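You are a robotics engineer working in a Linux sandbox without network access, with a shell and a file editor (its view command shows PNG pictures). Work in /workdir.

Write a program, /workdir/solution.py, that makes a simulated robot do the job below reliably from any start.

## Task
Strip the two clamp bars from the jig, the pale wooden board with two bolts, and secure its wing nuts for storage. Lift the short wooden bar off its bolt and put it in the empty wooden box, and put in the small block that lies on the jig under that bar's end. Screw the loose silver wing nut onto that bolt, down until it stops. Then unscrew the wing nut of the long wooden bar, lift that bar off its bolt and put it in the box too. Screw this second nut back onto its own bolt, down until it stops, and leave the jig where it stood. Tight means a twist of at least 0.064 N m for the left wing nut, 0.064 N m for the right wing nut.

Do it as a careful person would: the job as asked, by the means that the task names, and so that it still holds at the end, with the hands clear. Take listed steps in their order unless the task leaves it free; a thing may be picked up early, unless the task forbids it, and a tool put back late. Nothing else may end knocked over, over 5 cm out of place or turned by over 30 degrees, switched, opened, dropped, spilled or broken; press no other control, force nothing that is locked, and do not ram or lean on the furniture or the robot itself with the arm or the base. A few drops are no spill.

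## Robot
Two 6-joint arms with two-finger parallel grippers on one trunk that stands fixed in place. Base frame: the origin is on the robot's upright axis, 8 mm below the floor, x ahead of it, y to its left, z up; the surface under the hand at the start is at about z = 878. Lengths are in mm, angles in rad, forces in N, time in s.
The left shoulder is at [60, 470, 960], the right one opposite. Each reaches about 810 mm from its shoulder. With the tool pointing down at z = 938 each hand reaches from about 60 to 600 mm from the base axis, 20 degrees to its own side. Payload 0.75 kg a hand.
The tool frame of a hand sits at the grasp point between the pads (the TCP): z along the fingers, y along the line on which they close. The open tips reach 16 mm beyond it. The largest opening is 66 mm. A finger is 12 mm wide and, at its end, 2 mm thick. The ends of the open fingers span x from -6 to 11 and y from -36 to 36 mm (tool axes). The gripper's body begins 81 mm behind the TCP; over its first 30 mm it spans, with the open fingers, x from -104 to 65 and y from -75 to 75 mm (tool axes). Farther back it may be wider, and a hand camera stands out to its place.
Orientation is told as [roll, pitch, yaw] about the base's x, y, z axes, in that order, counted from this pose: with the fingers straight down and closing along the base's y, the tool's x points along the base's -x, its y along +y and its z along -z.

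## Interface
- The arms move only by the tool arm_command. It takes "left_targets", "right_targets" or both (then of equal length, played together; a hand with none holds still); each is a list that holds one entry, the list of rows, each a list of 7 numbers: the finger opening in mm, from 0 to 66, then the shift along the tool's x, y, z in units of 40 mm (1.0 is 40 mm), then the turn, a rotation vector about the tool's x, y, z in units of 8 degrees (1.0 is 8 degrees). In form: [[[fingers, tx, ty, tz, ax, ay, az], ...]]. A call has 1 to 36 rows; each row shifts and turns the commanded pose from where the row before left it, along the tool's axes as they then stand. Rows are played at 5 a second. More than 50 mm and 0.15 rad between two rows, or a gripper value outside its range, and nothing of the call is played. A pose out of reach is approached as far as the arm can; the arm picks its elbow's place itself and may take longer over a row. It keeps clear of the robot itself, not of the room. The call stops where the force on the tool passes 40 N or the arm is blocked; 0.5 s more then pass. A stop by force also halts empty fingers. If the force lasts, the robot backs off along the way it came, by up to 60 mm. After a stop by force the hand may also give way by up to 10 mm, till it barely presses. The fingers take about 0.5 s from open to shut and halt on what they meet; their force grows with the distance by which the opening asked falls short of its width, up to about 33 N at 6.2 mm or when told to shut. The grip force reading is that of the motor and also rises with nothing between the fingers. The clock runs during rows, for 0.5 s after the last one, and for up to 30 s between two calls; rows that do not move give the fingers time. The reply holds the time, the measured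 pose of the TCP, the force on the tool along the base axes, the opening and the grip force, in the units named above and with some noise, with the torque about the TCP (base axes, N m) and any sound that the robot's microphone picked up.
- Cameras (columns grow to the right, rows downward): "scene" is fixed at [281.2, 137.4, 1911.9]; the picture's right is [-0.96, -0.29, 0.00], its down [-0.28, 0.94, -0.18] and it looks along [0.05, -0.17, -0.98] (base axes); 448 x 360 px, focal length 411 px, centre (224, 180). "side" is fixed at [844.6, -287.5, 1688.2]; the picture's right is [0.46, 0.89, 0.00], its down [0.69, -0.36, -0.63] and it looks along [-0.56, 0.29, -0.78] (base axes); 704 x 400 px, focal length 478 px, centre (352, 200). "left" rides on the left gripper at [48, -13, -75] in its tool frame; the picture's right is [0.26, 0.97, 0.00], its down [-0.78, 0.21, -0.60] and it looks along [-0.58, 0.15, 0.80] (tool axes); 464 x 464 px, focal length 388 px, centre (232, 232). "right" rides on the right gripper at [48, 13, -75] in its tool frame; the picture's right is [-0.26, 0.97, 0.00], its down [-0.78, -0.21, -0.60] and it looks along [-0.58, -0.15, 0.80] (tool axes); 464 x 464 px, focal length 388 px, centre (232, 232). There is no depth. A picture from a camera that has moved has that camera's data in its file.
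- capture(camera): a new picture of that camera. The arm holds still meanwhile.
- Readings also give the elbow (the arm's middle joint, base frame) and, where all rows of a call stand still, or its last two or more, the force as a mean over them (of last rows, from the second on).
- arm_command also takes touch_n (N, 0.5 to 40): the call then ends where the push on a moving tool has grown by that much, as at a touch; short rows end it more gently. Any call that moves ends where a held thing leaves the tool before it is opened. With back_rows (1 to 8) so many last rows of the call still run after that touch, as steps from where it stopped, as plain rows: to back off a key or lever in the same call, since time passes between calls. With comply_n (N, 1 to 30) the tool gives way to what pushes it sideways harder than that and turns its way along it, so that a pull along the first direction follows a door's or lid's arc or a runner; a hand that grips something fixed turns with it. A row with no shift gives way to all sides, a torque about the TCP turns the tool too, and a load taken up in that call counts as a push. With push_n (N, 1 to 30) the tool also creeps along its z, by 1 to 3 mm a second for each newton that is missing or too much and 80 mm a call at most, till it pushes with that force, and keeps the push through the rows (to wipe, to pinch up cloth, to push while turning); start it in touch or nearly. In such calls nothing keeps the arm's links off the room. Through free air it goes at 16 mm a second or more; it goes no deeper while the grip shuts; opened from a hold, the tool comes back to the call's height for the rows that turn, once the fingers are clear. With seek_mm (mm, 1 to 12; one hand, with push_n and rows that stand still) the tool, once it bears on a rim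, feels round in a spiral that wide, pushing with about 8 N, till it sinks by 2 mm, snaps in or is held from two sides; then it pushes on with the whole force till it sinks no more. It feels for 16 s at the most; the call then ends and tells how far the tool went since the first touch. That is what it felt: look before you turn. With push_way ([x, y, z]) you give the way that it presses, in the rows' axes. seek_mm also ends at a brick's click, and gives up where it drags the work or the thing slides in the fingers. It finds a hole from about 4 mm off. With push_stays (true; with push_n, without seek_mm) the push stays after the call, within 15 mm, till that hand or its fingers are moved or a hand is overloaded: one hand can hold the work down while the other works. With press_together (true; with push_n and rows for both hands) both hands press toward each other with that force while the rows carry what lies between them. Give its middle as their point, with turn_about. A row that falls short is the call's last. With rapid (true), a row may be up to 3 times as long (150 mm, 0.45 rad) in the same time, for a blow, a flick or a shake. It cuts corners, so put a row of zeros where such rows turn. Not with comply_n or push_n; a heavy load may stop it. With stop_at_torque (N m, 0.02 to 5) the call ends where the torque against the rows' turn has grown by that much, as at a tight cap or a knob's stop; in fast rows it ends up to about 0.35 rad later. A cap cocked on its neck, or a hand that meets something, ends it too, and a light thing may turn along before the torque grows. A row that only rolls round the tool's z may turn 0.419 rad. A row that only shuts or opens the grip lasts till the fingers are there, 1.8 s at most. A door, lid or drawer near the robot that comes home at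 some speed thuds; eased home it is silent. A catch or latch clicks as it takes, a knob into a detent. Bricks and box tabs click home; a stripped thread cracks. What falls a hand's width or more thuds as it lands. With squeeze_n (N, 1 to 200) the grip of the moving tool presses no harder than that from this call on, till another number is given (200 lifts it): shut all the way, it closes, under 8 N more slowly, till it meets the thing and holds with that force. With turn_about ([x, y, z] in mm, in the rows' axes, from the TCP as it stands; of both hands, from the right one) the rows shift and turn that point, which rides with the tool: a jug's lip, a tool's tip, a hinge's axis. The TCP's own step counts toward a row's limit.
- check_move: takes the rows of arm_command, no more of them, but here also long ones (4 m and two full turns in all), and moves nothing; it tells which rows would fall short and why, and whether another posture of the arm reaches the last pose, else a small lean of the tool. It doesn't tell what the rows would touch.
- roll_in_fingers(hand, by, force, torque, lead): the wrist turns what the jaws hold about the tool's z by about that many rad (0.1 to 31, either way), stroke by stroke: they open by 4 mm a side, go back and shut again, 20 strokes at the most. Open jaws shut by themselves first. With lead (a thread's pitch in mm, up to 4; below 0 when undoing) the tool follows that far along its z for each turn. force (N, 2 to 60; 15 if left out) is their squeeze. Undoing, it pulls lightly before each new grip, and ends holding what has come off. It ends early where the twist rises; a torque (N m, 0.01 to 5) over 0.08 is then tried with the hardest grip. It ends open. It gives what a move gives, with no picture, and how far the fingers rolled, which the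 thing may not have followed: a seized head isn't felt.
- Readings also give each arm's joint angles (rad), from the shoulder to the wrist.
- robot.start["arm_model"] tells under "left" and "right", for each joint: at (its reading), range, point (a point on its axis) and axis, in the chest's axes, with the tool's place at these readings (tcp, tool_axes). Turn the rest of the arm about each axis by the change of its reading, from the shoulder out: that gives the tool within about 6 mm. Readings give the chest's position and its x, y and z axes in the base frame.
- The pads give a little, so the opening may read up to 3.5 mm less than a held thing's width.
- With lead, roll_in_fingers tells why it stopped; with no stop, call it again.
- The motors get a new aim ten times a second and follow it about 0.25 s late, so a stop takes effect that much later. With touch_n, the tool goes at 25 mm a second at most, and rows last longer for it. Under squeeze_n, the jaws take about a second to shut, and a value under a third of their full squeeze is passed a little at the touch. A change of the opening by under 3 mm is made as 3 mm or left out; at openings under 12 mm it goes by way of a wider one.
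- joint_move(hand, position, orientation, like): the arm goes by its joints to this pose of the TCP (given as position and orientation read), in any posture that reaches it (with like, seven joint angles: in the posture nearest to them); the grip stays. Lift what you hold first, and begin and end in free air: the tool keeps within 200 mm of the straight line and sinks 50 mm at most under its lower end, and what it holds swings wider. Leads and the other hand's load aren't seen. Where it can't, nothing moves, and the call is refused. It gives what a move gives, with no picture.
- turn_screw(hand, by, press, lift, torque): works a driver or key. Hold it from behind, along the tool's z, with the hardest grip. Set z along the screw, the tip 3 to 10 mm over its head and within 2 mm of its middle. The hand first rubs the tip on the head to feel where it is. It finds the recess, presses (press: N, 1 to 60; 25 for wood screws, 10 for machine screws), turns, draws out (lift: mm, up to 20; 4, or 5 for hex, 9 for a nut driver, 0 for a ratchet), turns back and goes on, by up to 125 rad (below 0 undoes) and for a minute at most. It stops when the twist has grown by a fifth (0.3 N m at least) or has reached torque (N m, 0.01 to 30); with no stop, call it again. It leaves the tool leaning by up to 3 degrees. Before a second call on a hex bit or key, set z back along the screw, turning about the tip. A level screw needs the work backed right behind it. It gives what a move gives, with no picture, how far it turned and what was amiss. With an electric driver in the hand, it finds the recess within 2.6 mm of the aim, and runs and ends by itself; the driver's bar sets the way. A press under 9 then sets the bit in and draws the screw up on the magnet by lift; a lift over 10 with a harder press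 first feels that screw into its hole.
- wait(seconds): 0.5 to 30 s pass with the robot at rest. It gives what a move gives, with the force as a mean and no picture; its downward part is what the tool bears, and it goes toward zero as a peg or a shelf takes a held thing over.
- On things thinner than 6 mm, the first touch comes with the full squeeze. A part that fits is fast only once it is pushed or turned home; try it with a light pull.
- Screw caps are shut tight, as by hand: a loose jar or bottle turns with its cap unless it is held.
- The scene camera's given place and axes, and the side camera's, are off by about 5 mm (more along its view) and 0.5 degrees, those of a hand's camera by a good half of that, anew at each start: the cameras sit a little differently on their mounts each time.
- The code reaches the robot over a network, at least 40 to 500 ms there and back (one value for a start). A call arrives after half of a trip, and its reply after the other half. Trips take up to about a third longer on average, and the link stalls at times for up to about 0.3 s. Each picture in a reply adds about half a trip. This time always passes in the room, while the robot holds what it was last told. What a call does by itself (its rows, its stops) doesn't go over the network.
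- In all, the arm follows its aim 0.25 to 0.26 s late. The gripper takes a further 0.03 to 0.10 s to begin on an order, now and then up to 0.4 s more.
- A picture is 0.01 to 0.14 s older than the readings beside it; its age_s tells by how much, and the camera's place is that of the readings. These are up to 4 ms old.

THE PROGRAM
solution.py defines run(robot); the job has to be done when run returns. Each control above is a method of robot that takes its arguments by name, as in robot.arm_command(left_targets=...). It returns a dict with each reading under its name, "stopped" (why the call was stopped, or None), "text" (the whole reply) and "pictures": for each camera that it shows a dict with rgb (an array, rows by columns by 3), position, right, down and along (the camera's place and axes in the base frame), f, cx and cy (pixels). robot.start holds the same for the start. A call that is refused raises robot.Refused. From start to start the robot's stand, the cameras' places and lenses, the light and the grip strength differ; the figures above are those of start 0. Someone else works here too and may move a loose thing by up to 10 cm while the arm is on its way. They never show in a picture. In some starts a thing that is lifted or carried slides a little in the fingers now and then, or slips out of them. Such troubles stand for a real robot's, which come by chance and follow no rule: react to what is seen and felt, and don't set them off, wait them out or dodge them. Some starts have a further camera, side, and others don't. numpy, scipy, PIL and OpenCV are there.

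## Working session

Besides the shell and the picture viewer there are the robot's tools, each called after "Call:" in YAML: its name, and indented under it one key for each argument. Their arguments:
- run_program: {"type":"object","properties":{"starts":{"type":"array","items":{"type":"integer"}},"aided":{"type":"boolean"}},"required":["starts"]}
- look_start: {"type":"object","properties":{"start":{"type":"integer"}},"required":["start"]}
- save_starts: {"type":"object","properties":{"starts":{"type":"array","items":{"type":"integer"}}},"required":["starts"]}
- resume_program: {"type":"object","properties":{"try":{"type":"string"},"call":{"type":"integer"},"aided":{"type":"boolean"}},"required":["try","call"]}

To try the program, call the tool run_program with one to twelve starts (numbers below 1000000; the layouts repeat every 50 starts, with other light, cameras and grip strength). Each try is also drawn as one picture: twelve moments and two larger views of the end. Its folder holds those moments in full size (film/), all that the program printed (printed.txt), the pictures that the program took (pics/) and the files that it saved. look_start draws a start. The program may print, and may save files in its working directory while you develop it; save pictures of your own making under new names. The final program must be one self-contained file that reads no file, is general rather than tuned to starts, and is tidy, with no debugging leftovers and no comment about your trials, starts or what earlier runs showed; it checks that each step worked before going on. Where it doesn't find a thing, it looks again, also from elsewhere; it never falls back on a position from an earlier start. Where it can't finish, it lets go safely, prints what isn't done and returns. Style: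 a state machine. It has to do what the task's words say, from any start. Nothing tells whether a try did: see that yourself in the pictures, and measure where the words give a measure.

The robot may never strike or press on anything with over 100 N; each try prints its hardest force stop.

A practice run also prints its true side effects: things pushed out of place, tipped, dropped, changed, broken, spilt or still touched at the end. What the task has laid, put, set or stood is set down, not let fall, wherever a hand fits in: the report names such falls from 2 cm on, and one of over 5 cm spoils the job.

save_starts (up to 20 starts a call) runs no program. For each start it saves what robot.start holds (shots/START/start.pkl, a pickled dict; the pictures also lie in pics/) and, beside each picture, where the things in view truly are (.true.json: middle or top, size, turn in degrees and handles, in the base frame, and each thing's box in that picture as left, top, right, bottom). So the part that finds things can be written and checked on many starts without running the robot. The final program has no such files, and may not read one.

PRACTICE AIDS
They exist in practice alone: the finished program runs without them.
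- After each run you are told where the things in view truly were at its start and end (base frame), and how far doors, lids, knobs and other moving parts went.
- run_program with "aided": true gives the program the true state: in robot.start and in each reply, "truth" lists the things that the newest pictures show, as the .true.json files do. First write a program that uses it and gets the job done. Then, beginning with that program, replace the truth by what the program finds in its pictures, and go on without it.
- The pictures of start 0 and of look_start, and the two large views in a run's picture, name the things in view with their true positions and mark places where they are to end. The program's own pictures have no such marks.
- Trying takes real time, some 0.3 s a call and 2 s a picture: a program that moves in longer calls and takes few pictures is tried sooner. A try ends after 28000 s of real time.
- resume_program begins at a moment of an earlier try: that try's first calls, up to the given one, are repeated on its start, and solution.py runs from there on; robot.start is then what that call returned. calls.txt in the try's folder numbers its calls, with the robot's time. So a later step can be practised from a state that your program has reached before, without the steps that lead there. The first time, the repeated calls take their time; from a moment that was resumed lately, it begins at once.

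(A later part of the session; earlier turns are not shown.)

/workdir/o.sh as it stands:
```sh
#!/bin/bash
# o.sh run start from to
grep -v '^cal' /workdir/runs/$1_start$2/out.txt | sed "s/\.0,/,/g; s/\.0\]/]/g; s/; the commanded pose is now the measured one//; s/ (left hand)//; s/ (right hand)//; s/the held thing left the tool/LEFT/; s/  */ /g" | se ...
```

```bash
cd /workdir; ./o.sh 019 30 1 300 135 | grep -v 'not done\|again\|lying\| held' | sed -n '11,75p'; ./o.sh 019 15 4 30 135| grep -v 'not done'
```

```text
== 53/90 real 94 cpu 10 stow short bar
 13 jig m0.20 s0.84 v0.33 (0,-1,-0.2 y0) jig 1,-1,0 y1 t5
 14 bar_on_bolt short bar NO m0.18 s0.36 v0.92 e12,3,78 t5
79/127 picked short bar r -10.0 26.6 [ 2.3 0. 21.7] jig 1,-1,0 y1 t5
87/139 released; fell 0.0 believed -0.5 e-4,-1,-3 t0 jig 1,-1,0 y1 t5
== 91/146 real 152 cpu 15 stow block
 21 jig m0.27 s0.94 v0.38 (0,-1,-0.2 y0) jig 1,-1,0 y1 t5
108/170 picked block l -25.0 19.9 [ 4.8 0. 20.9] jig 1,-1,0 y1 t5
118/183 released; fell 0.0 believed 2.9 e-3,-0,-0 t0 jig 1,-1,0 y1 t5
== 122/193 real 206 cpu 17 start_nut right
 28 jig m0.28 s0.97 v0.37 (0,-1,0.2 y0) jig 1,-1,0 y1 t5
140/220 picked right wing nut l 0.0 28.1 [ 1.7 0. 17.4] jig 1,-1,0 y1 t5
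 35 jig m0.18 s0.92 v0.28 (-1,-1,-0.1 y0) jig 1,-1,0 y1 t5
 36 155/249 h53.0>53.1 T53 r310 t5 [-2.4 -0.1 18. ] LLLLtLtL jig 0,0,0 y1 t5
== 194/307 real 362 cpu 28 tighten_nut right
 37 214/341 h47.2>47.5 T47 r30 t5 [ 0.2 0.2 16.2] ttLtt jig -3,-3,0 y1 t5
 38 292/472 h37.0>37.2 T37 r45 t5 [ 0.4 -0.8 18.2] L jig -4,-3,0 y2 t5
 39 367/600 h26.4>26.4 T27 r62 t5 [ 0.4 0.3 19.4] jig -5,-5,0 y2 t5
 40 407/676 h21.6>21.6 T21 r108 t5 [ 1.4 0.9 16.5] jig 20,-10,0 y-9 t5
 41 437/732 h18.4>18.3 T18 r237 t5 [ 0.1 -0.1 16.2] jig 30,-11,0 y-13 t5
 42 447/751 h17.1>17.3 T16 r249 t5 [-0.2 1.2 16.1] jig 30,-12,0 y-14 t5
 stroke 478/813 1.58 tw ['0.01/2/26.4', '0.02/11/25.4', '-0.17/4/24.7']
 stroke 484/828 1.58 tw ['0.03/0/26.4', '-0.05/11/25.9', '-0.19/9/25.0']
 43 485/828 h13.5>13.4 T13 r283 t5 [-1.5 1.2 15.8] jig 30,-13,0 y-14 t5
 stroke 490/842 1.58 tw ['-0.03/0/26.9', '0.01/12/25.7', '-0.12/4/24.7']
 44 491/842 h13.1>13.0 T13 r197 t5 [-0.8 0.4 15.6] jig 31,-13,0 y-13 t5
 stroke 496/852 0.78 tw ['-0.05/-0/26.6', '-0.05/12/25.9', '-0.14/4/25.2']
 45 497/852 h12.9>13.3 T13 r157 t5 [-1.1 -0.6 14. ] jig 32,-13,0 y-13 t5
 stroke 501/866 1.59 tw ['-0.01/-1/26.2', '0.09/13/25.4', '-0.13/10/25.0']
 46 502/866 h13.0>12.8 T13 r70 t5 [-0.3 -0.6 15.9] jig 32,-13,0 y-13 t5
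 stroke 507/876 0.78 tw ['0.00/-1/26.9', '-0.00/13/25.9', '-0.14/11/25.4']
 47 508/876 h12.6>12.7 T13 r28 t5 [-0.8 -1.9 13. ] jig 31,-13,0 y-13 t5
 stroke 513/884 0.42 pose is now the measured one tw ['-0.04/2/26.4', '0.07/12/25.4', '0.17/2/25.2']
 48 514/884 h12.6>12.7 T12 r5 t5 [-0.5 0.1 10.6] t jig 31,-14,0 y-13 t5
 stroke 518/894 0.78 tw ['0.07/3/25.2', '-0.03/8/25.2', '-0.21/6/24.7']
 49 519/894 h12.5>12.2 T11 r323 t5 [-1.9 -0.4 13.7] jig 31,-14,0 y-13 t5
 stroke 525/905 0.80 tw ['0.02/-0/26.2', '-0.02/13/25.7', '-0.09/1/23.8']
 50 526/905 h12.0>12.0 T12 r297 t5 [-1.9 1.2 15.1] t jig 33,-14,0 y-13 t5
 stroke 537/919 0.05 pose is now the measured one tw ['-0.08/3/25.2', '-0.04/8/25.2', '0.16/1/25.0']
 51 538/919 h12.0>12.1 T11 r300 t5 [-0.3 -0. 10.5] Lt jig 33,-14,0 y-14 t5
 stroke 542/925 0.11 pose is now the measured one tw ['-0.00/3/25.2', '-0.02/12/25.2', '0.11/1/24.7']
 52 543/925 h12.1>12.3 T11 r300 t5 [ 0.2 -0.1 9.8] jig 35,-14,0 y-15 t5
== 543/925 real 1110 cpu 82 free_nut left
 53 jig m0.24 s0.96 v0.33 (34,-14,0.1 y-15) jig 35,-14,0 y-15 t5
 54 jig m0.12 s0.96 v0.16 (34,-14,-0.1 y-15) jig 35,-14,0 y-15 t5
557/947 slid to [0. 0. 0.] jig 14,-3,0 y-19 t5
 55 jig m0.19 s0.92 v0.30 (13,-4,-0.1 y-19) jig 14,-3,0 y-19 t5
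 56 jig m0.12 s0.96 v0.16 (13,-4,-0.1 y-19) jig 14,-3,0 y-19 t5
572/968 slid to [0. 0. 0.] jig 11,-3,0 y-19 t5
 57 jig m0.23 s0.97 v0.31 (10,-4,0.2 y-20) jig 11,-3,0 y-19 t5
 58 jig m0.08 s0.95 v0.13 (11,-3,-0.1 y-20) jig 11,-3,0 y-19 t5
586/987 slid to [0. 0. 0.] jig 11,-2,0 y-20 t5
 59 jig m0.24 s0.97 v0.32 (10,-3,0.2 y-20) jig 11,-2,0 y-20 t5
 60 jig m0.08 s0.95 v0.13 (10,-2,-0.2 y-20) jig 11,-2,0 y-20 t5
599/1006 slid to [0. 0. 0.] jig 11,-2,0 y-20 t5
 61 jig m0.24 s0.97 v0.33 (10,-3,0.1 y-20) jig 11,-2,0 y-20 t5
 62 jig m0.12 s0.91 v0.16 (9,-2,0.4 y-20) jig 11,-2,0 y-20 t5
614/1027 slid to [0. 0. 0.] jig 10,-2,0 y-20 t5
setback while trying to unscrew the long bar's nut: the jig does not stay where it is slid
== 614/1027 real 1194 cpu 87 free_nut left
 63 jig m0.24 s0.98 v0.32 (9,-3,0.3 y-20) jig 10,-2,0 y-20 t5
 64 jig m0.08 s0.94 v0.13 (9,-2,-0.2 y-20) jig 10,-2,0 y-20 t5
630/1049 slid to [0. 0. 0.] jig 11,-3,0 y-19 t5
 65 jig m0.25 s0.97 v0.33 (11,-4,0.0 y-20) jig 11,-3,0 y-19 t5
 66 jig m0.12 s0.95 v0.16 (11,-3,-0.2 y-20) jig 11,-3,0 y-19 t5
== 14/36 real 39 cpu 8 stow short bar
 7 jig m0.21 s0.79 v0.34 (-0,1,-0.4 y0) jig 0,0,0 y0 t5
 8 jig m0.12 s0.76 v0.21 (0,1,0.1 y0) jig 0,0,0 y0 t5
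28/56 slid to [-42.1 -19.7 0. ] jig 29,-12,0 y-9 t5
 9 jig m0.27 s0.75 v0.45 (29,-12,-0.5 y-8) jig 29,-12,0 y-9 t5
 10 jig m0.10 s0.68 v0.20 (29,-11,0.5 y-8) jig 29,-12,0 y-9 t5
44/82 slid to [-42.1 -19.7 0. ] jig -35,-23,0 y-15 t5
 11 jig NO m0.00 s0.10 v0.41 ; m0.12 s0.41 v0.39 (29,-11,0.5 y-8) jig -35,-23,0 y-15 t5
 12 jig NO m0.12 s0.46 v0.37 ; m0.12 s0.22 v0.49 (29,-11,0.5 y-8) jig -35,-23,0 y-15 t5
setback while trying to put the short bar in the box: the jig is not where it was
== 49/90 real 100 cpu 19 stow short bar
 13 jig NO m0.00 s0.10 v0.44 ; m0.12 s0.38 v0.45 (29,-11,0.5 y-8) jig -35,-23,0 y-15 t5
 14 jig m0.13 s0.49 v0.36 ; m0.13 s0.49 v0.36 (-17,42,-0.0 y-14) jig -35,-23,0 y-15 t5
 15 jig m0.09 s0.71 v0.18 (-15,43,-0.4 y-14) jig -35,-23,0 y-15 t5
65/125 slid to [-42.1 -19.7 0. ] jig -35,-23,0 y-15 t5
 16 jig NO m0.10 s0.37 v0.46 ; m0.15 s0.23 v0.75 (-15,43,-0.4 y-14) jig -35,-23,0 y-15 t5
 17 jig m0.45 s0.78 v0.72 (-35,-24,0.4 y-14) jig -35,-23,0 y-15 t5
 18 jig m0.10 s0.81 v0.17 (-33,-24,-0.3 y-14) jig -35,-23,0 y-15 t5
83/156 slid to [-42.1 -19.7 0. ] jig -40,-22,0 y-16 t5
 19 jig m0.22 s0.72 v0.36 (-40,-22,-0.6 y-16) jig -40,-22,0 y-16 t5
 20 jig m0.10 s0.76 v0.18 (-39,-19,0.3 y-15) jig -40,-22,0 y-16 t5
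98/180 slid to [-42.1 -19.7 0. ] jig -37,-21,0 y-16 t5
 21 jig m0.23 s0.82 v0.36 (-38,-21,-1.0 y-15) jig -37,-21,0 y-16 t5
 22 jig m0.13 s0.83 v0.21 (-37,-21,-0.0 y-15) jig -37,-21,0 y-16 t5
115/207 slid to [-42.1 -19.7 0. ] jig -38,-22,0 y-16 t5
 23 jig m0.23 s0.80 v0.37 (-37,-22,-1.6 y-16) jig -38,-22,0 y-16 t5
 24 jig m0.12 s0.85 v0.19 (-37,-22,-0.1 y-15) jig -38,-22,0 y-16 t5
```

```bash
cd /workdir; for s in 11 3 0 35; do echo $s; ./o.sh 019 $s 1 300 135 | sed -n '/tighten_nut/,$p' | grep -v 'not done\|stroke\| jig m\|slid' | awk '{print}' | head -16 | sed 's/^ [0-9]* //'; done; ./o.sh 019 30 1 300 135 | grep '!' | head
```

```text
11
== 156/256 real 315 cpu 25 tighten_nut right
176/289 h47.0>47.2 T46 r258 t5 [-1. 0.6 12. ] jig -1,3,0 y0 t5
257/421 h36.4>36.5 T35 r270 t5 [-0.8 0.9 15.8] Ltt jig -1,2,0 y1 t5
332/548 h26.6>26.3 T25 r284 t5 [-1.7 0.4 14. ] jig -2,2,0 y2 t5
340/560 h25.6>26.3 T25 r185 t5 [ 0.3 0. 14.7] jig 66,-23,0 y-29 t5
367/608 h24.2>24.6 T23 r295 t5 [-2.2 -1.4 15.1] Ltt jig 76,-34,0 y-38 t5
421/706 h18.7>19.0 T17 r239 t5 [-3.5 -2.7 15.7] tttt jig 78,-32,0 y-42 t5
447/749 h16.5>17.0 T16 r299 t5 [ 2.2 -5.9 18.2] Lttt jig 85,-37,0 y-49 t5
462/773 h15.7>15.2 T14 r320 t5 [ 0.7 0.5 21.2] Lt jig 99,-61,0 y-62 t5
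479/803 h14.1>14.3 T13 r69 t5 [-2.5 -1. 21.7] Ltt jig 108,-91,0 y-76 t5
502/846 h13.3>13.5 T12 r167 t5 [-1.8 -0.9 20.8] Lttt jig 110,-87,0 y-76 t5
509/860 h13.2>13.3 T12 r80 t5 [ 0.5 -0.6 18.5] t jig 110,-86,0 y-77 t5
== 509/860 real 1046 cpu 72 free_nut left
jig NO m-0.00 s0.15 v0.24 ; m0.03 s0.16 v0.19 (115,-113,-0.2 y-93) jig 19,-11,0 y-45 t5
setback while trying to unscrew the long bar's nut: the left bolt is not where it should be
== 533/924 real 1106 cpu 78 free_nut left
3
== 210/354 real 426 cpu 37 tighten_nut right
220/371 h48.9>49.0 T49 r23 t5 [ 0.1 -1.5 13.4] t jig 2,7,0 y2 t5
296/505 h38.7>38.8 T38 r40 t5 [ 0.4 -1.1 11.7] t jig 1,3,0 y2 t5
381/652 h28.6>28.6 T29 r57 t5 [ 0.2 -0.5 15.9] LttLtt jig 0,0,0 y3 t5
399/688 h25.7>26.1 T26 r90 t5 [-0.6 0.2 15.7] jig 50,-14,0 y-20 t5
459/808 h18.8>19.4 T19 r311 t5 [-3. 0.4 13. ] jig 52,-14,0 y-20 t5
523/932 h13.6>13.3 T13 r181 t5 [-0.6 0.2 15.6] tLtt jig 54,-15,0 y-21 t5
534/955 h13.2>13.3 T13 r55 t5 [-0.5 0.6 15.6] jig 54,-14,0 y-21 t5
540/966 h13.1>12.6 T13 r15 t5 [-0.6 -0.3 16.3] jig 55,-15,0 y-21 t5
546/975 h12.4>13.1 T13 r333 t5 [-1.4 -0.5 16.1] jig 55,-16,0 y-21 t5
551/985 h12.9>12.9 T13 r296 t5 [ 0.8 -0.2 14.8] jig 55,-16,0 y-21 t5
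557/997 h12.7>12.7 T12 r254 t5 [ 0.1 -0.5 15.8] jig 55,-16,0 y-21 t5
562/1007 h12.5>12.7 T12 r216 t5 [-0.2 -0.8 13.2] jig 54,-16,0 y-21 t5
568/1016 h12.6>12.1 T12 r173 t5 [-0.8 -0.4 14.4] jig 55,-16,0 y-21 t5
573/1025 h11.9>12.0 T12 r132 t5 [-1.5 0.9 14.9] jig 55,-17,0 y-21 t5
579/1035 h11.9>12.1 T12 r118 t5 [-1.1 -0.3 12. ] jig 60,-19,0 y-23 t5
0
== 228/366 real 424 cpu 30 tighten_nut right
248/400 h47.0>47.3 T47 r325 t5 [-0. 0. 19.4] jig -9,-9,0 y1 t5
322/530 h37.2>37.1 T37 r335 t5 [-0.7 -0.2 16.4] t jig -8,-5,0 y1 t5
415/682 h27.0>26.7 T27 r11 t5 [-0.4 -0.5 18.7] LLtttLt jig 16,-8,0 y-4 t5
 ! 423 700.0 ['stopped in row 8: LEFT']
425/703 NO m-0.01 s0.08 v1.00 ; m0.01 s0.10 v0.18 ; m0.01 s0.10 v0.18 h25.5>25.5 T26 r168 t5 [-1.7 -0.6 18.5] jig 30,3,0 y-23 t5
426/703 NO m-0.01 s0.09 v1.00 ; m0.01 s0.10 v0.18 ; m0.01 s0.10 v0.18 h25.5>25.5 T26 r168 t5 [-1.6 -0.6 18.5] jig 29,3,0 y-23 t5
setback while trying to screw the loose nut down: the right wing nut is not where it should be on its bolt
== 426/703 real 811 cpu 58 tighten_nut right
427/703 NO m-0.01 s0.09 v1.00 ; m0.01 s0.10 v0.18 ; m0.01 s0.10 v0.18 h25.5>25.5 T26 r168 t5 [-1.5 -0.6 18.6] jig 29,3,0 y-23 t5
428/703 NO m-0.01 s0.09 v1.00 ; m0.01 s0.10 v0.18 ; m0.01 s0.10 v0.18 h25.5>25.5 T26 r168 t5 [-1.4 -0.7 18.6] jig 29,3,0 y-23 t5
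setback while trying to screw the loose nut down: the right wing nut is not where it should be on its bolt
END 430/724 jig 29,3,0 y-23 t5
35
== 144/240 real 276 cpu 25 tighten_nut right
182/305 h44.9>45.4 T46 r144 t5 [ 0. -0.2 14.2] Lt jig -1,3,0 y0 t5
256/434 h34.9>35.6 T37 r153 t5 [-0.7 -0.7 13.7] jig -1,3,0 y1 t5
 ! 305 521.4 ['stopped in row 4: the force on the tool passed its limit at 40 N (the readings are from after the stop)']
 ! 329 558.9 ['stopped in row 3: the force on the tool passed its limit at 40 N (the readings are from after the stop)']
340/576 h26.1>25.8 T27 r167 t5 [ 0.7 -0.5 16.8] LttLt jig 1,11,0 y1 t5
350/594 h24.6>24.4 T24 r186 t5 [ 1.2 -0.9 16.2] jig 21,5,0 y-9 t5
360/614 h23.2>23.3 T23 r217 t5 [ 0.3 -1.8 16.3] jig 60,-22,0 y-30 t5
380/648 NO m0.06 s0.14 v1.00 ; m-0.00 s0.12 v0.16 ; m0.03 s0.31 v0.16 h21.8>21.8 T21 r63 t5 [-1.1 0.2 14. ] tt jig 42,-48,0 y-40 t5
381/648 NO m0.06 s0.15 v1.00 ; m-0.00 s0.12 v0.16 ; m0.03 s0.31 v0.16 h21.8>21.8 T21 r63 t5 [-1.1 0.2 13.9] jig 42,-48,0 y-40 t5
setback while trying to screw the loose nut down: the right wing nut is not where it should be on its bolt
== 381/648 real 758 cpu 64 tighten_nut right
382/648 NO m0.06 s0.19 v1.00 ; m0.01 s0.24 v0.17 ; m0.02 s0.13 v0.16 h21.8>21.8 T21 r63 t5 [-1.1 0.2 13.9] jig 42,-48,0 y-40 t5
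383/648 NO m0.06 s0.15 v1.00 ; m-0.00 s0.10 v0.18 ; m0.03 s0.28 v0.17 h21.8>21.8 T21 r63 t5 [-1.1 0.2 13.9] jig 42,-48,0 y-40 t5
setback while trying to screw the loose nut down: the right wing nut is not where it should be on its bolt
END 385/669 jig 42,-48,0 y-40 t5
 ! 51 87.5 ['stopped in row 7: LEFT']
```

```bash
cd /workdir; ls; wc -l src/*.py dev/*.py; cat mkx.sh o.sh; cat src/a_geom.py src/b_shape.py
```

```text
dev
mkx.sh
o.sh
pics
runs
shots
solution.py
src
start0
    73 src/a_geom.py
   168 src/b_shape.py
   219 src/c_see.py
   326 src/d_arm.py
   211 src/e_bench.py
   267 src/f_move.py
   177 src/g_nuts.py
   166 src/h_job.py
    12 dev/an.py
    32 dev/ba.py
    40 dev/base0.py
   102 dev/base1.py
    11 dev/chk.py
     3 dev/data.py
    63 dev/dbg.py
    14 dev/e1.py
    28 dev/e2.py
    22 dev/e3.py
    22 dev/e4.py
    20 dev/e5.py
    44 dev/eng.py
    33 dev/f1.py
    42 dev/hx.py
    25 dev/kin.py
    10 dev/lag.py
    16 dev/ld.py
    23 dev/m1.py
    27 dev/m2.py
    61 dev/m3.py
    69 dev/m4.py
    16 dev/m5.py
    22 dev/m6.py
    17 dev/m7.py
    30 dev/m8.py
    12 dev/m9.py
    17 dev/mont.py
    28 dev/plan.py
    15 dev/reach.py
    15 dev/reach2.py
    17 dev/summ.py
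    13 dev/t1.py
    10 dev/t2.py
    30 dev/vis0.py
    13 dev/vw.py
    19 dev/x0.py
    46 dev/x1.py
    47 dev/x2.py
    40 dev/x3.py
    38 dev/x4.py
    40 dev/x5.py
    37 dev/x6.py
    35 dev/x7.py
     8 dev/x8.py
    34 dev/x9.py
  2925 total
#!/bin/bash
cd /workdir; cat src/[a-z]_*[a-z].py dev/hx.py "$@" > solution.py
#!/bin/bash
# o.sh run start from to
grep -v '^cal' /workdir/runs/$1_start$2/out.txt | sed "s/\.0,/,/g; s/\.0\]/]/g; s/; the commanded pose is now the measured one//; s/ (left hand)//; s/ (right hand)//; s/the held thing left the tool/LEFT/; s/  */ /g" | sed -n "${3:-1},${4:-40}p" | cut -c1-${5:-170}
import copy
from collections import Counter
from enum import Enum

import cv2
import numpy as np
from scipy.ndimage import map_coordinates
from scipy.spatial import ConvexHull
from scipy.spatial.transform import Rotation

# ---------------------------------------------------------------- geometry
# Lengths are in mm and angles in rad. A pose is a 4 x 4 matrix.

UP = np.array([0.0, 0.0, 1.0])


def unit(vector):
    return vector / np.maximum(np.linalg.norm(vector, axis=-1, keepdims=True), 1e-12)


def wrap(angle, period=2 * np.pi):
    return (angle + period / 2) % period - period / 2


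def turn(vector):
    return Rotation.from_rotvec(vector).as_matrix()


def turn_vector(rotation):
    return Rotation.from_matrix(rotation).as_rotvec()


def pose(place=(0, 0, 0), rotation=None):
    matrix = np.eye(4)
    matrix[:3, 3] = place
    if rotation is not None:
        matrix[:3, :3] = rotation
    return matrix


def flat_pose(x, y, z, yaw=0.0):
    return pose((x, y, z), turn(UP * yaw))


def inverse(matrix):
    return pose(-matrix[:3, :3].T @ matrix[:3, 3], matrix[:3, :3].T)


def apply(matrix, points):
    return np.asarray(points, float) @ np.swapaxes(matrix[..., :3, :3], -1, -2) + (
        matrix[:3, 3] if matrix.ndim == 2 else matrix[:, None, :3, 3])


def raised(matrix, height):
    return pose(UP * height) @ matrix


def heading(matrix):
    return np.arctan2(matrix[1, 0], matrix[0, 0])


def nudged(matrix, steps):
    """The pose after a step (shift, turn about its origin) in base axes; steps may be a stack."""
    steps = np.asarray(steps, float)
    result = np.tile(matrix, steps.shape[:-1] + (1, 1))
    result[..., :3, :3] = turn(steps[..., 3:]) @ matrix[:3, :3]
    result[..., :3, 3] += steps[..., :3]
    return result


def step_between(start, end):
    return np.r_[end[:3, 3] - start[:3, 3], turn_vector(end[:3, :3] @ start[:3, :3].T)]


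# ---------------------------------------------------------------- shapes

class Solid:
    """A convex part of a thing, with the edges by which a camera can know it.

    brightness is +1 where the part is brighter than what lies around it, -1 where darker and
    0 where either may be. With rim only the edges of its top count.
    """

    def __init__(self, corners, brightness=0, rim=False):
        self.corners = np.asarray(corners, float)
        self.brightness, self.rim = brightness, rim
        hull = ConvexHull(self.corners)
        self.planes = np.unique(hull.equations.round(6), axis=0)
        ends, normals = [], []
        for face, neighbours in enumerate(hull.neighbors):
            for corner, other in enumerate(neighbours):
                pair = hull.equations[[face, other], :3]
                wanted = not rim or pair[:, 2].max() > 0.9
                if wanted and other > face and pair[0] @ pair[1] < 0.9995:
                    ends.append(np.delete(hull.simplices[face], corner))
                    normals.append(pair[np.argsort(pair[:, 2])])
        self.ends = np.array(ends, int).reshape(-1, 2)
        self.normals = np.array(normals).reshape(-1, 2, 3)
        self.sharp = (self.normals[:, 0] * self.normals[:, 1]).sum(1) < 0.6

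    def shifted(self, shift):
        return Solid(self.corners + shift, self.brightness, self.rim)

    def edges_seen(self, eye):
        facing = (self.normals * (eye - self.corners[self.ends[:, 0]])[:, None]).sum(2) > 0
        return np.flatnonzero((facing[:, 0] != facing[:, 1]) | (facing.all(1) & self.sharp))

    def hides(self, points, eye):
        near = points @ self.planes[:, :3].T + self.planes[:, 3] + 0.05
        rate = (eye - points) @ self.planes[:, :3].T
        crossing = -near / np.where(abs(rate) < 1e-9, 1e-9, rate)
        enter = np.where(rate < 0, crossing, 0).max(1).clip(0)
        leave = np.where(rate >= 0, crossing, 1).min(1).clip(max=1)
        return enter < leave


class Strokes:
    """Edges that are given one by one: start, end, and the way out of the part that they bound."""

    def __init__(self, strokes, brightness):
        strokes = np.asarray(strokes, float)
        self.corners = strokes[:, :2].reshape(-1, 3)
        self.ends = np.arange(len(self.corners)).reshape(-1, 2)
        self.normals = strokes[:, 2:]
        self.brightness = brightness

    def edges_seen(self, eye):
        return range(len(self.ends))

    def hides(self, points, eye):
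        return np.zeros(len(points), bool)


def cuboid(centre, size):
    signs = np.array([[x, y, z] for x in (-1, 1) for y in (-1, 1) for z in (-1, 1)])
    return np.asarray(centre, float) + signs * np.asarray(size) / 2


def lathed(profile, centre=(0, 0, 0), sides=20):
    angles = np.arange(sides) * 2 * np.pi / sides
    return np.array([[radius * np.cos(a), radius * np.sin(a), z]
                     for radius, z in profile for a in angles]) + centre


class Outline:
    """Points along the edges of a thing that can be seen from one place, in the thing's frame."""

    def __init__(self, solids, eye, spacing, others=()):
        rows = []
        for number, solid in enumerate(solids):
            for edge in solid.edges_seen(eye):
                first, last = solid.ends[edge]
                start, end = solid.corners[first], solid.corners[last]
                span = np.linalg.norm(np.cross(end - start, unit(eye - start)))
                count = max(1, round(span / spacing))
                for share in (np.arange(count) + 0.5) / count:
                    rows.append([*(start + share * (end - start)), *unit(end - start),
                                 *solid.normals[edge, 0], solid.brightness, min(1, span / spacing),
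                                 number, first, last, share])
        rows = np.array(rows).reshape(-1, 15)
        for solid in solids:
            rows = rows[~solid.hides(rows[:, :3], eye)]
        for relation, other in others:
            for solid in other:
                rows = rows[~solid.hides(apply(relation, rows[:, :3]), apply(relation, eye))]
        self.rows = rows
        self.points, self.tangents, outward = rows[:, :3], rows[:, 3:6], rows[:, 6:9]
        self.tangents *= np.sign((np.cross(self.tangents, outward) * (self.points - eye)).sum(1))[:, None]
        self.brightness, self.weights = rows[:, 9], rows[:, 10]


# The jig's frame lies in the middle of the board's top: x away from the robot, y to its left.
# The board rests on its near edge and on a runner, so it slopes.
BOARD_SIZE = np.array([185.0, 356.0, 9.0])
BOARD_ON_TABLE = pose((0, 0, 16.8), turn([0, -np.radians(4.6), 0]))
BOLTS = {"left": np.array([-4.6, -34.7, 0.0]), "right": np.array([-18.0, -132.8, 0.0])}
BOLT_HEIGHT, PITCH = 54.9, 1.27
BOARD = Solid(cuboid((0, 0, -BOARD_SIZE[2] / 2), BOARD_SIZE), brightness=1, rim=True)
BOLT_SHAPES = {side: Solid(lathed([(3.17, 0), (3.17, BOLT_HEIGHT - 0.9), (2.3, BOLT_HEIGHT)], foot))
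               for side, foot in BOLTS.items()}
JIG_SHAPE = [BOARD, *BOLT_SHAPES.values()]
JIG_FROM_BOLT = {side: [part.shifted(-foot - UP * BOLT_HEIGHT) for part in JIG_SHAPE] for side, foot in BOLTS.items()}

# The frames of the loose things lie in the middle of their undersides.
BOX_SIZE, BOX_WALL, BOX_FLOOR = np.array([140.0, 240.0, 60.0]), 7.0, 5.0
BOX_SHAPE = [Solid(cuboid(np.r_[side * (BOX_SIZE[:2] - BOX_WALL) / 2, BOX_SIZE[2] / 2],
                          np.where(np.r_[side, 0] == 0, BOX_SIZE, BOX_WALL)), brightness=1, rim=True)
             for side in np.array([(1, 0), (-1, 0), (0, 1), (0, -1)])]
SHORT_BAR_SIZE = np.array([104.8, 27.0, 12.0])
LONG_BAR_SIZE = np.array([171.5, 27.0, 12.0])
BLOCK_SIZE = np.array([36.0, 21.0, 14.0])
NUT_SIZE = np.array([29.4, 17.4, 16.0])
WING = [(6.1, 1.5), (10.4, 4.1), (14.7, 11.4), (14.4, 14.5), (13.3, 15.9), (10.0, 14.9), (4.8, 8.6)]
NUT_SHAPE = [Solid(lathed([(8.7, 0.6), (8.7, 1.4)]), rim=True), Solid(lathed([(6.5, 1.4), (4.55, 8.5)]))] + [
    Solid([(side * radius, y, z) for radius, z in WING for y in (-1.0, 1.0)]) for side in (-1, 1)]
BORE = lathed([(3.1, 8.5)], sides=12)
NUT_BORE = Strokes(np.stack([BORE, np.roll(BORE, 1, 0), BORE * (1, 1, 0)], 1), brightness=-1)


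def slab(size):
    return [Solid(cuboid((0, 0, size[2] / 2), size))]


# The gripper, in the tool's frame.
FINGERTIP = 16.0


def finger_edges(opening):
    strokes = []
    for side in (-1, 1):
        back, front, outer = (np.array([x, side * (opening / 2 + y), FINGERTIP])
                              for x, y in ((-1.7, 0.05), (8.0, 0.0), (8.05, 2.35)))
        inner_way, outer_way = np.array([-0.364, side * 0.101, -1]), np.array([0.204, side * 0.429, -1])
        strokes += [(back + (1.4, 0, 0), front - (1.4, 0, 0), (0, -side, 0)),
                    (back + 1.5 * inner_way, back + 45 * inner_way, (0, -side, 0)),
                    (outer + 1.5 * outer_way, outer + 22 * outer_way, (1, side, 1))]
    return [Strokes(strokes, brightness=-1)]


def finger_bodies(opening):
    blade = [(-2.7, -1, 17), (9, -1, 17), (9, 3.4, 17), (-28, 5.5, -55), (24, 5.5, -55), (24, 34, -55), (-28, 34, -55)]
    root = [(14, 10, -8), (28, 4, -40), (30, 40, -30), (0, 40, -30)]
    return [(np.array(part) + (0, opening / 2, 0)) * (1, side, 1) for side in (-1, 1) for part in (blade, root)]


def hand_points(opening):
    """Points on the fingers and on the front of the gripper's body, to judge its clearance by."""
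    fingers = [(x, side * (opening / 2 + y), FINGERTIP - back) for back in (0, 6, 13, 21, 30, 40, 50, 62)
               for x in np.linspace(-1.7 - 0.364 * back, 8 + 0.204 * back, 2 + back // 18)
               for y in (0.1 * back, 2.35 + 0.43 * back) for side in (-1, 1)]
    rail = [(x, y, -76) for x in (-30, 30) for y in range(-80, 81, 20)]
    ends = [(x, y, -68) for x in (-110, -92, -74, 52, 70) for y in (-27, -9, 9, 27)]
    return np.array(fingers + rail + ends, float)


def camera_mount(side):
    mirror = 1 if side == "right" else -1
    axes = np.array([[-0.2565 * mirror, 0.9665, 0], [-0.7757, -0.205 * mirror, -0.5968],
                     [-0.577, -0.1535 * mirror, 0.802]]).T
    return pose((48, 13 * mirror, -75), Rotation.from_matrix(axes).as_matrix())
```

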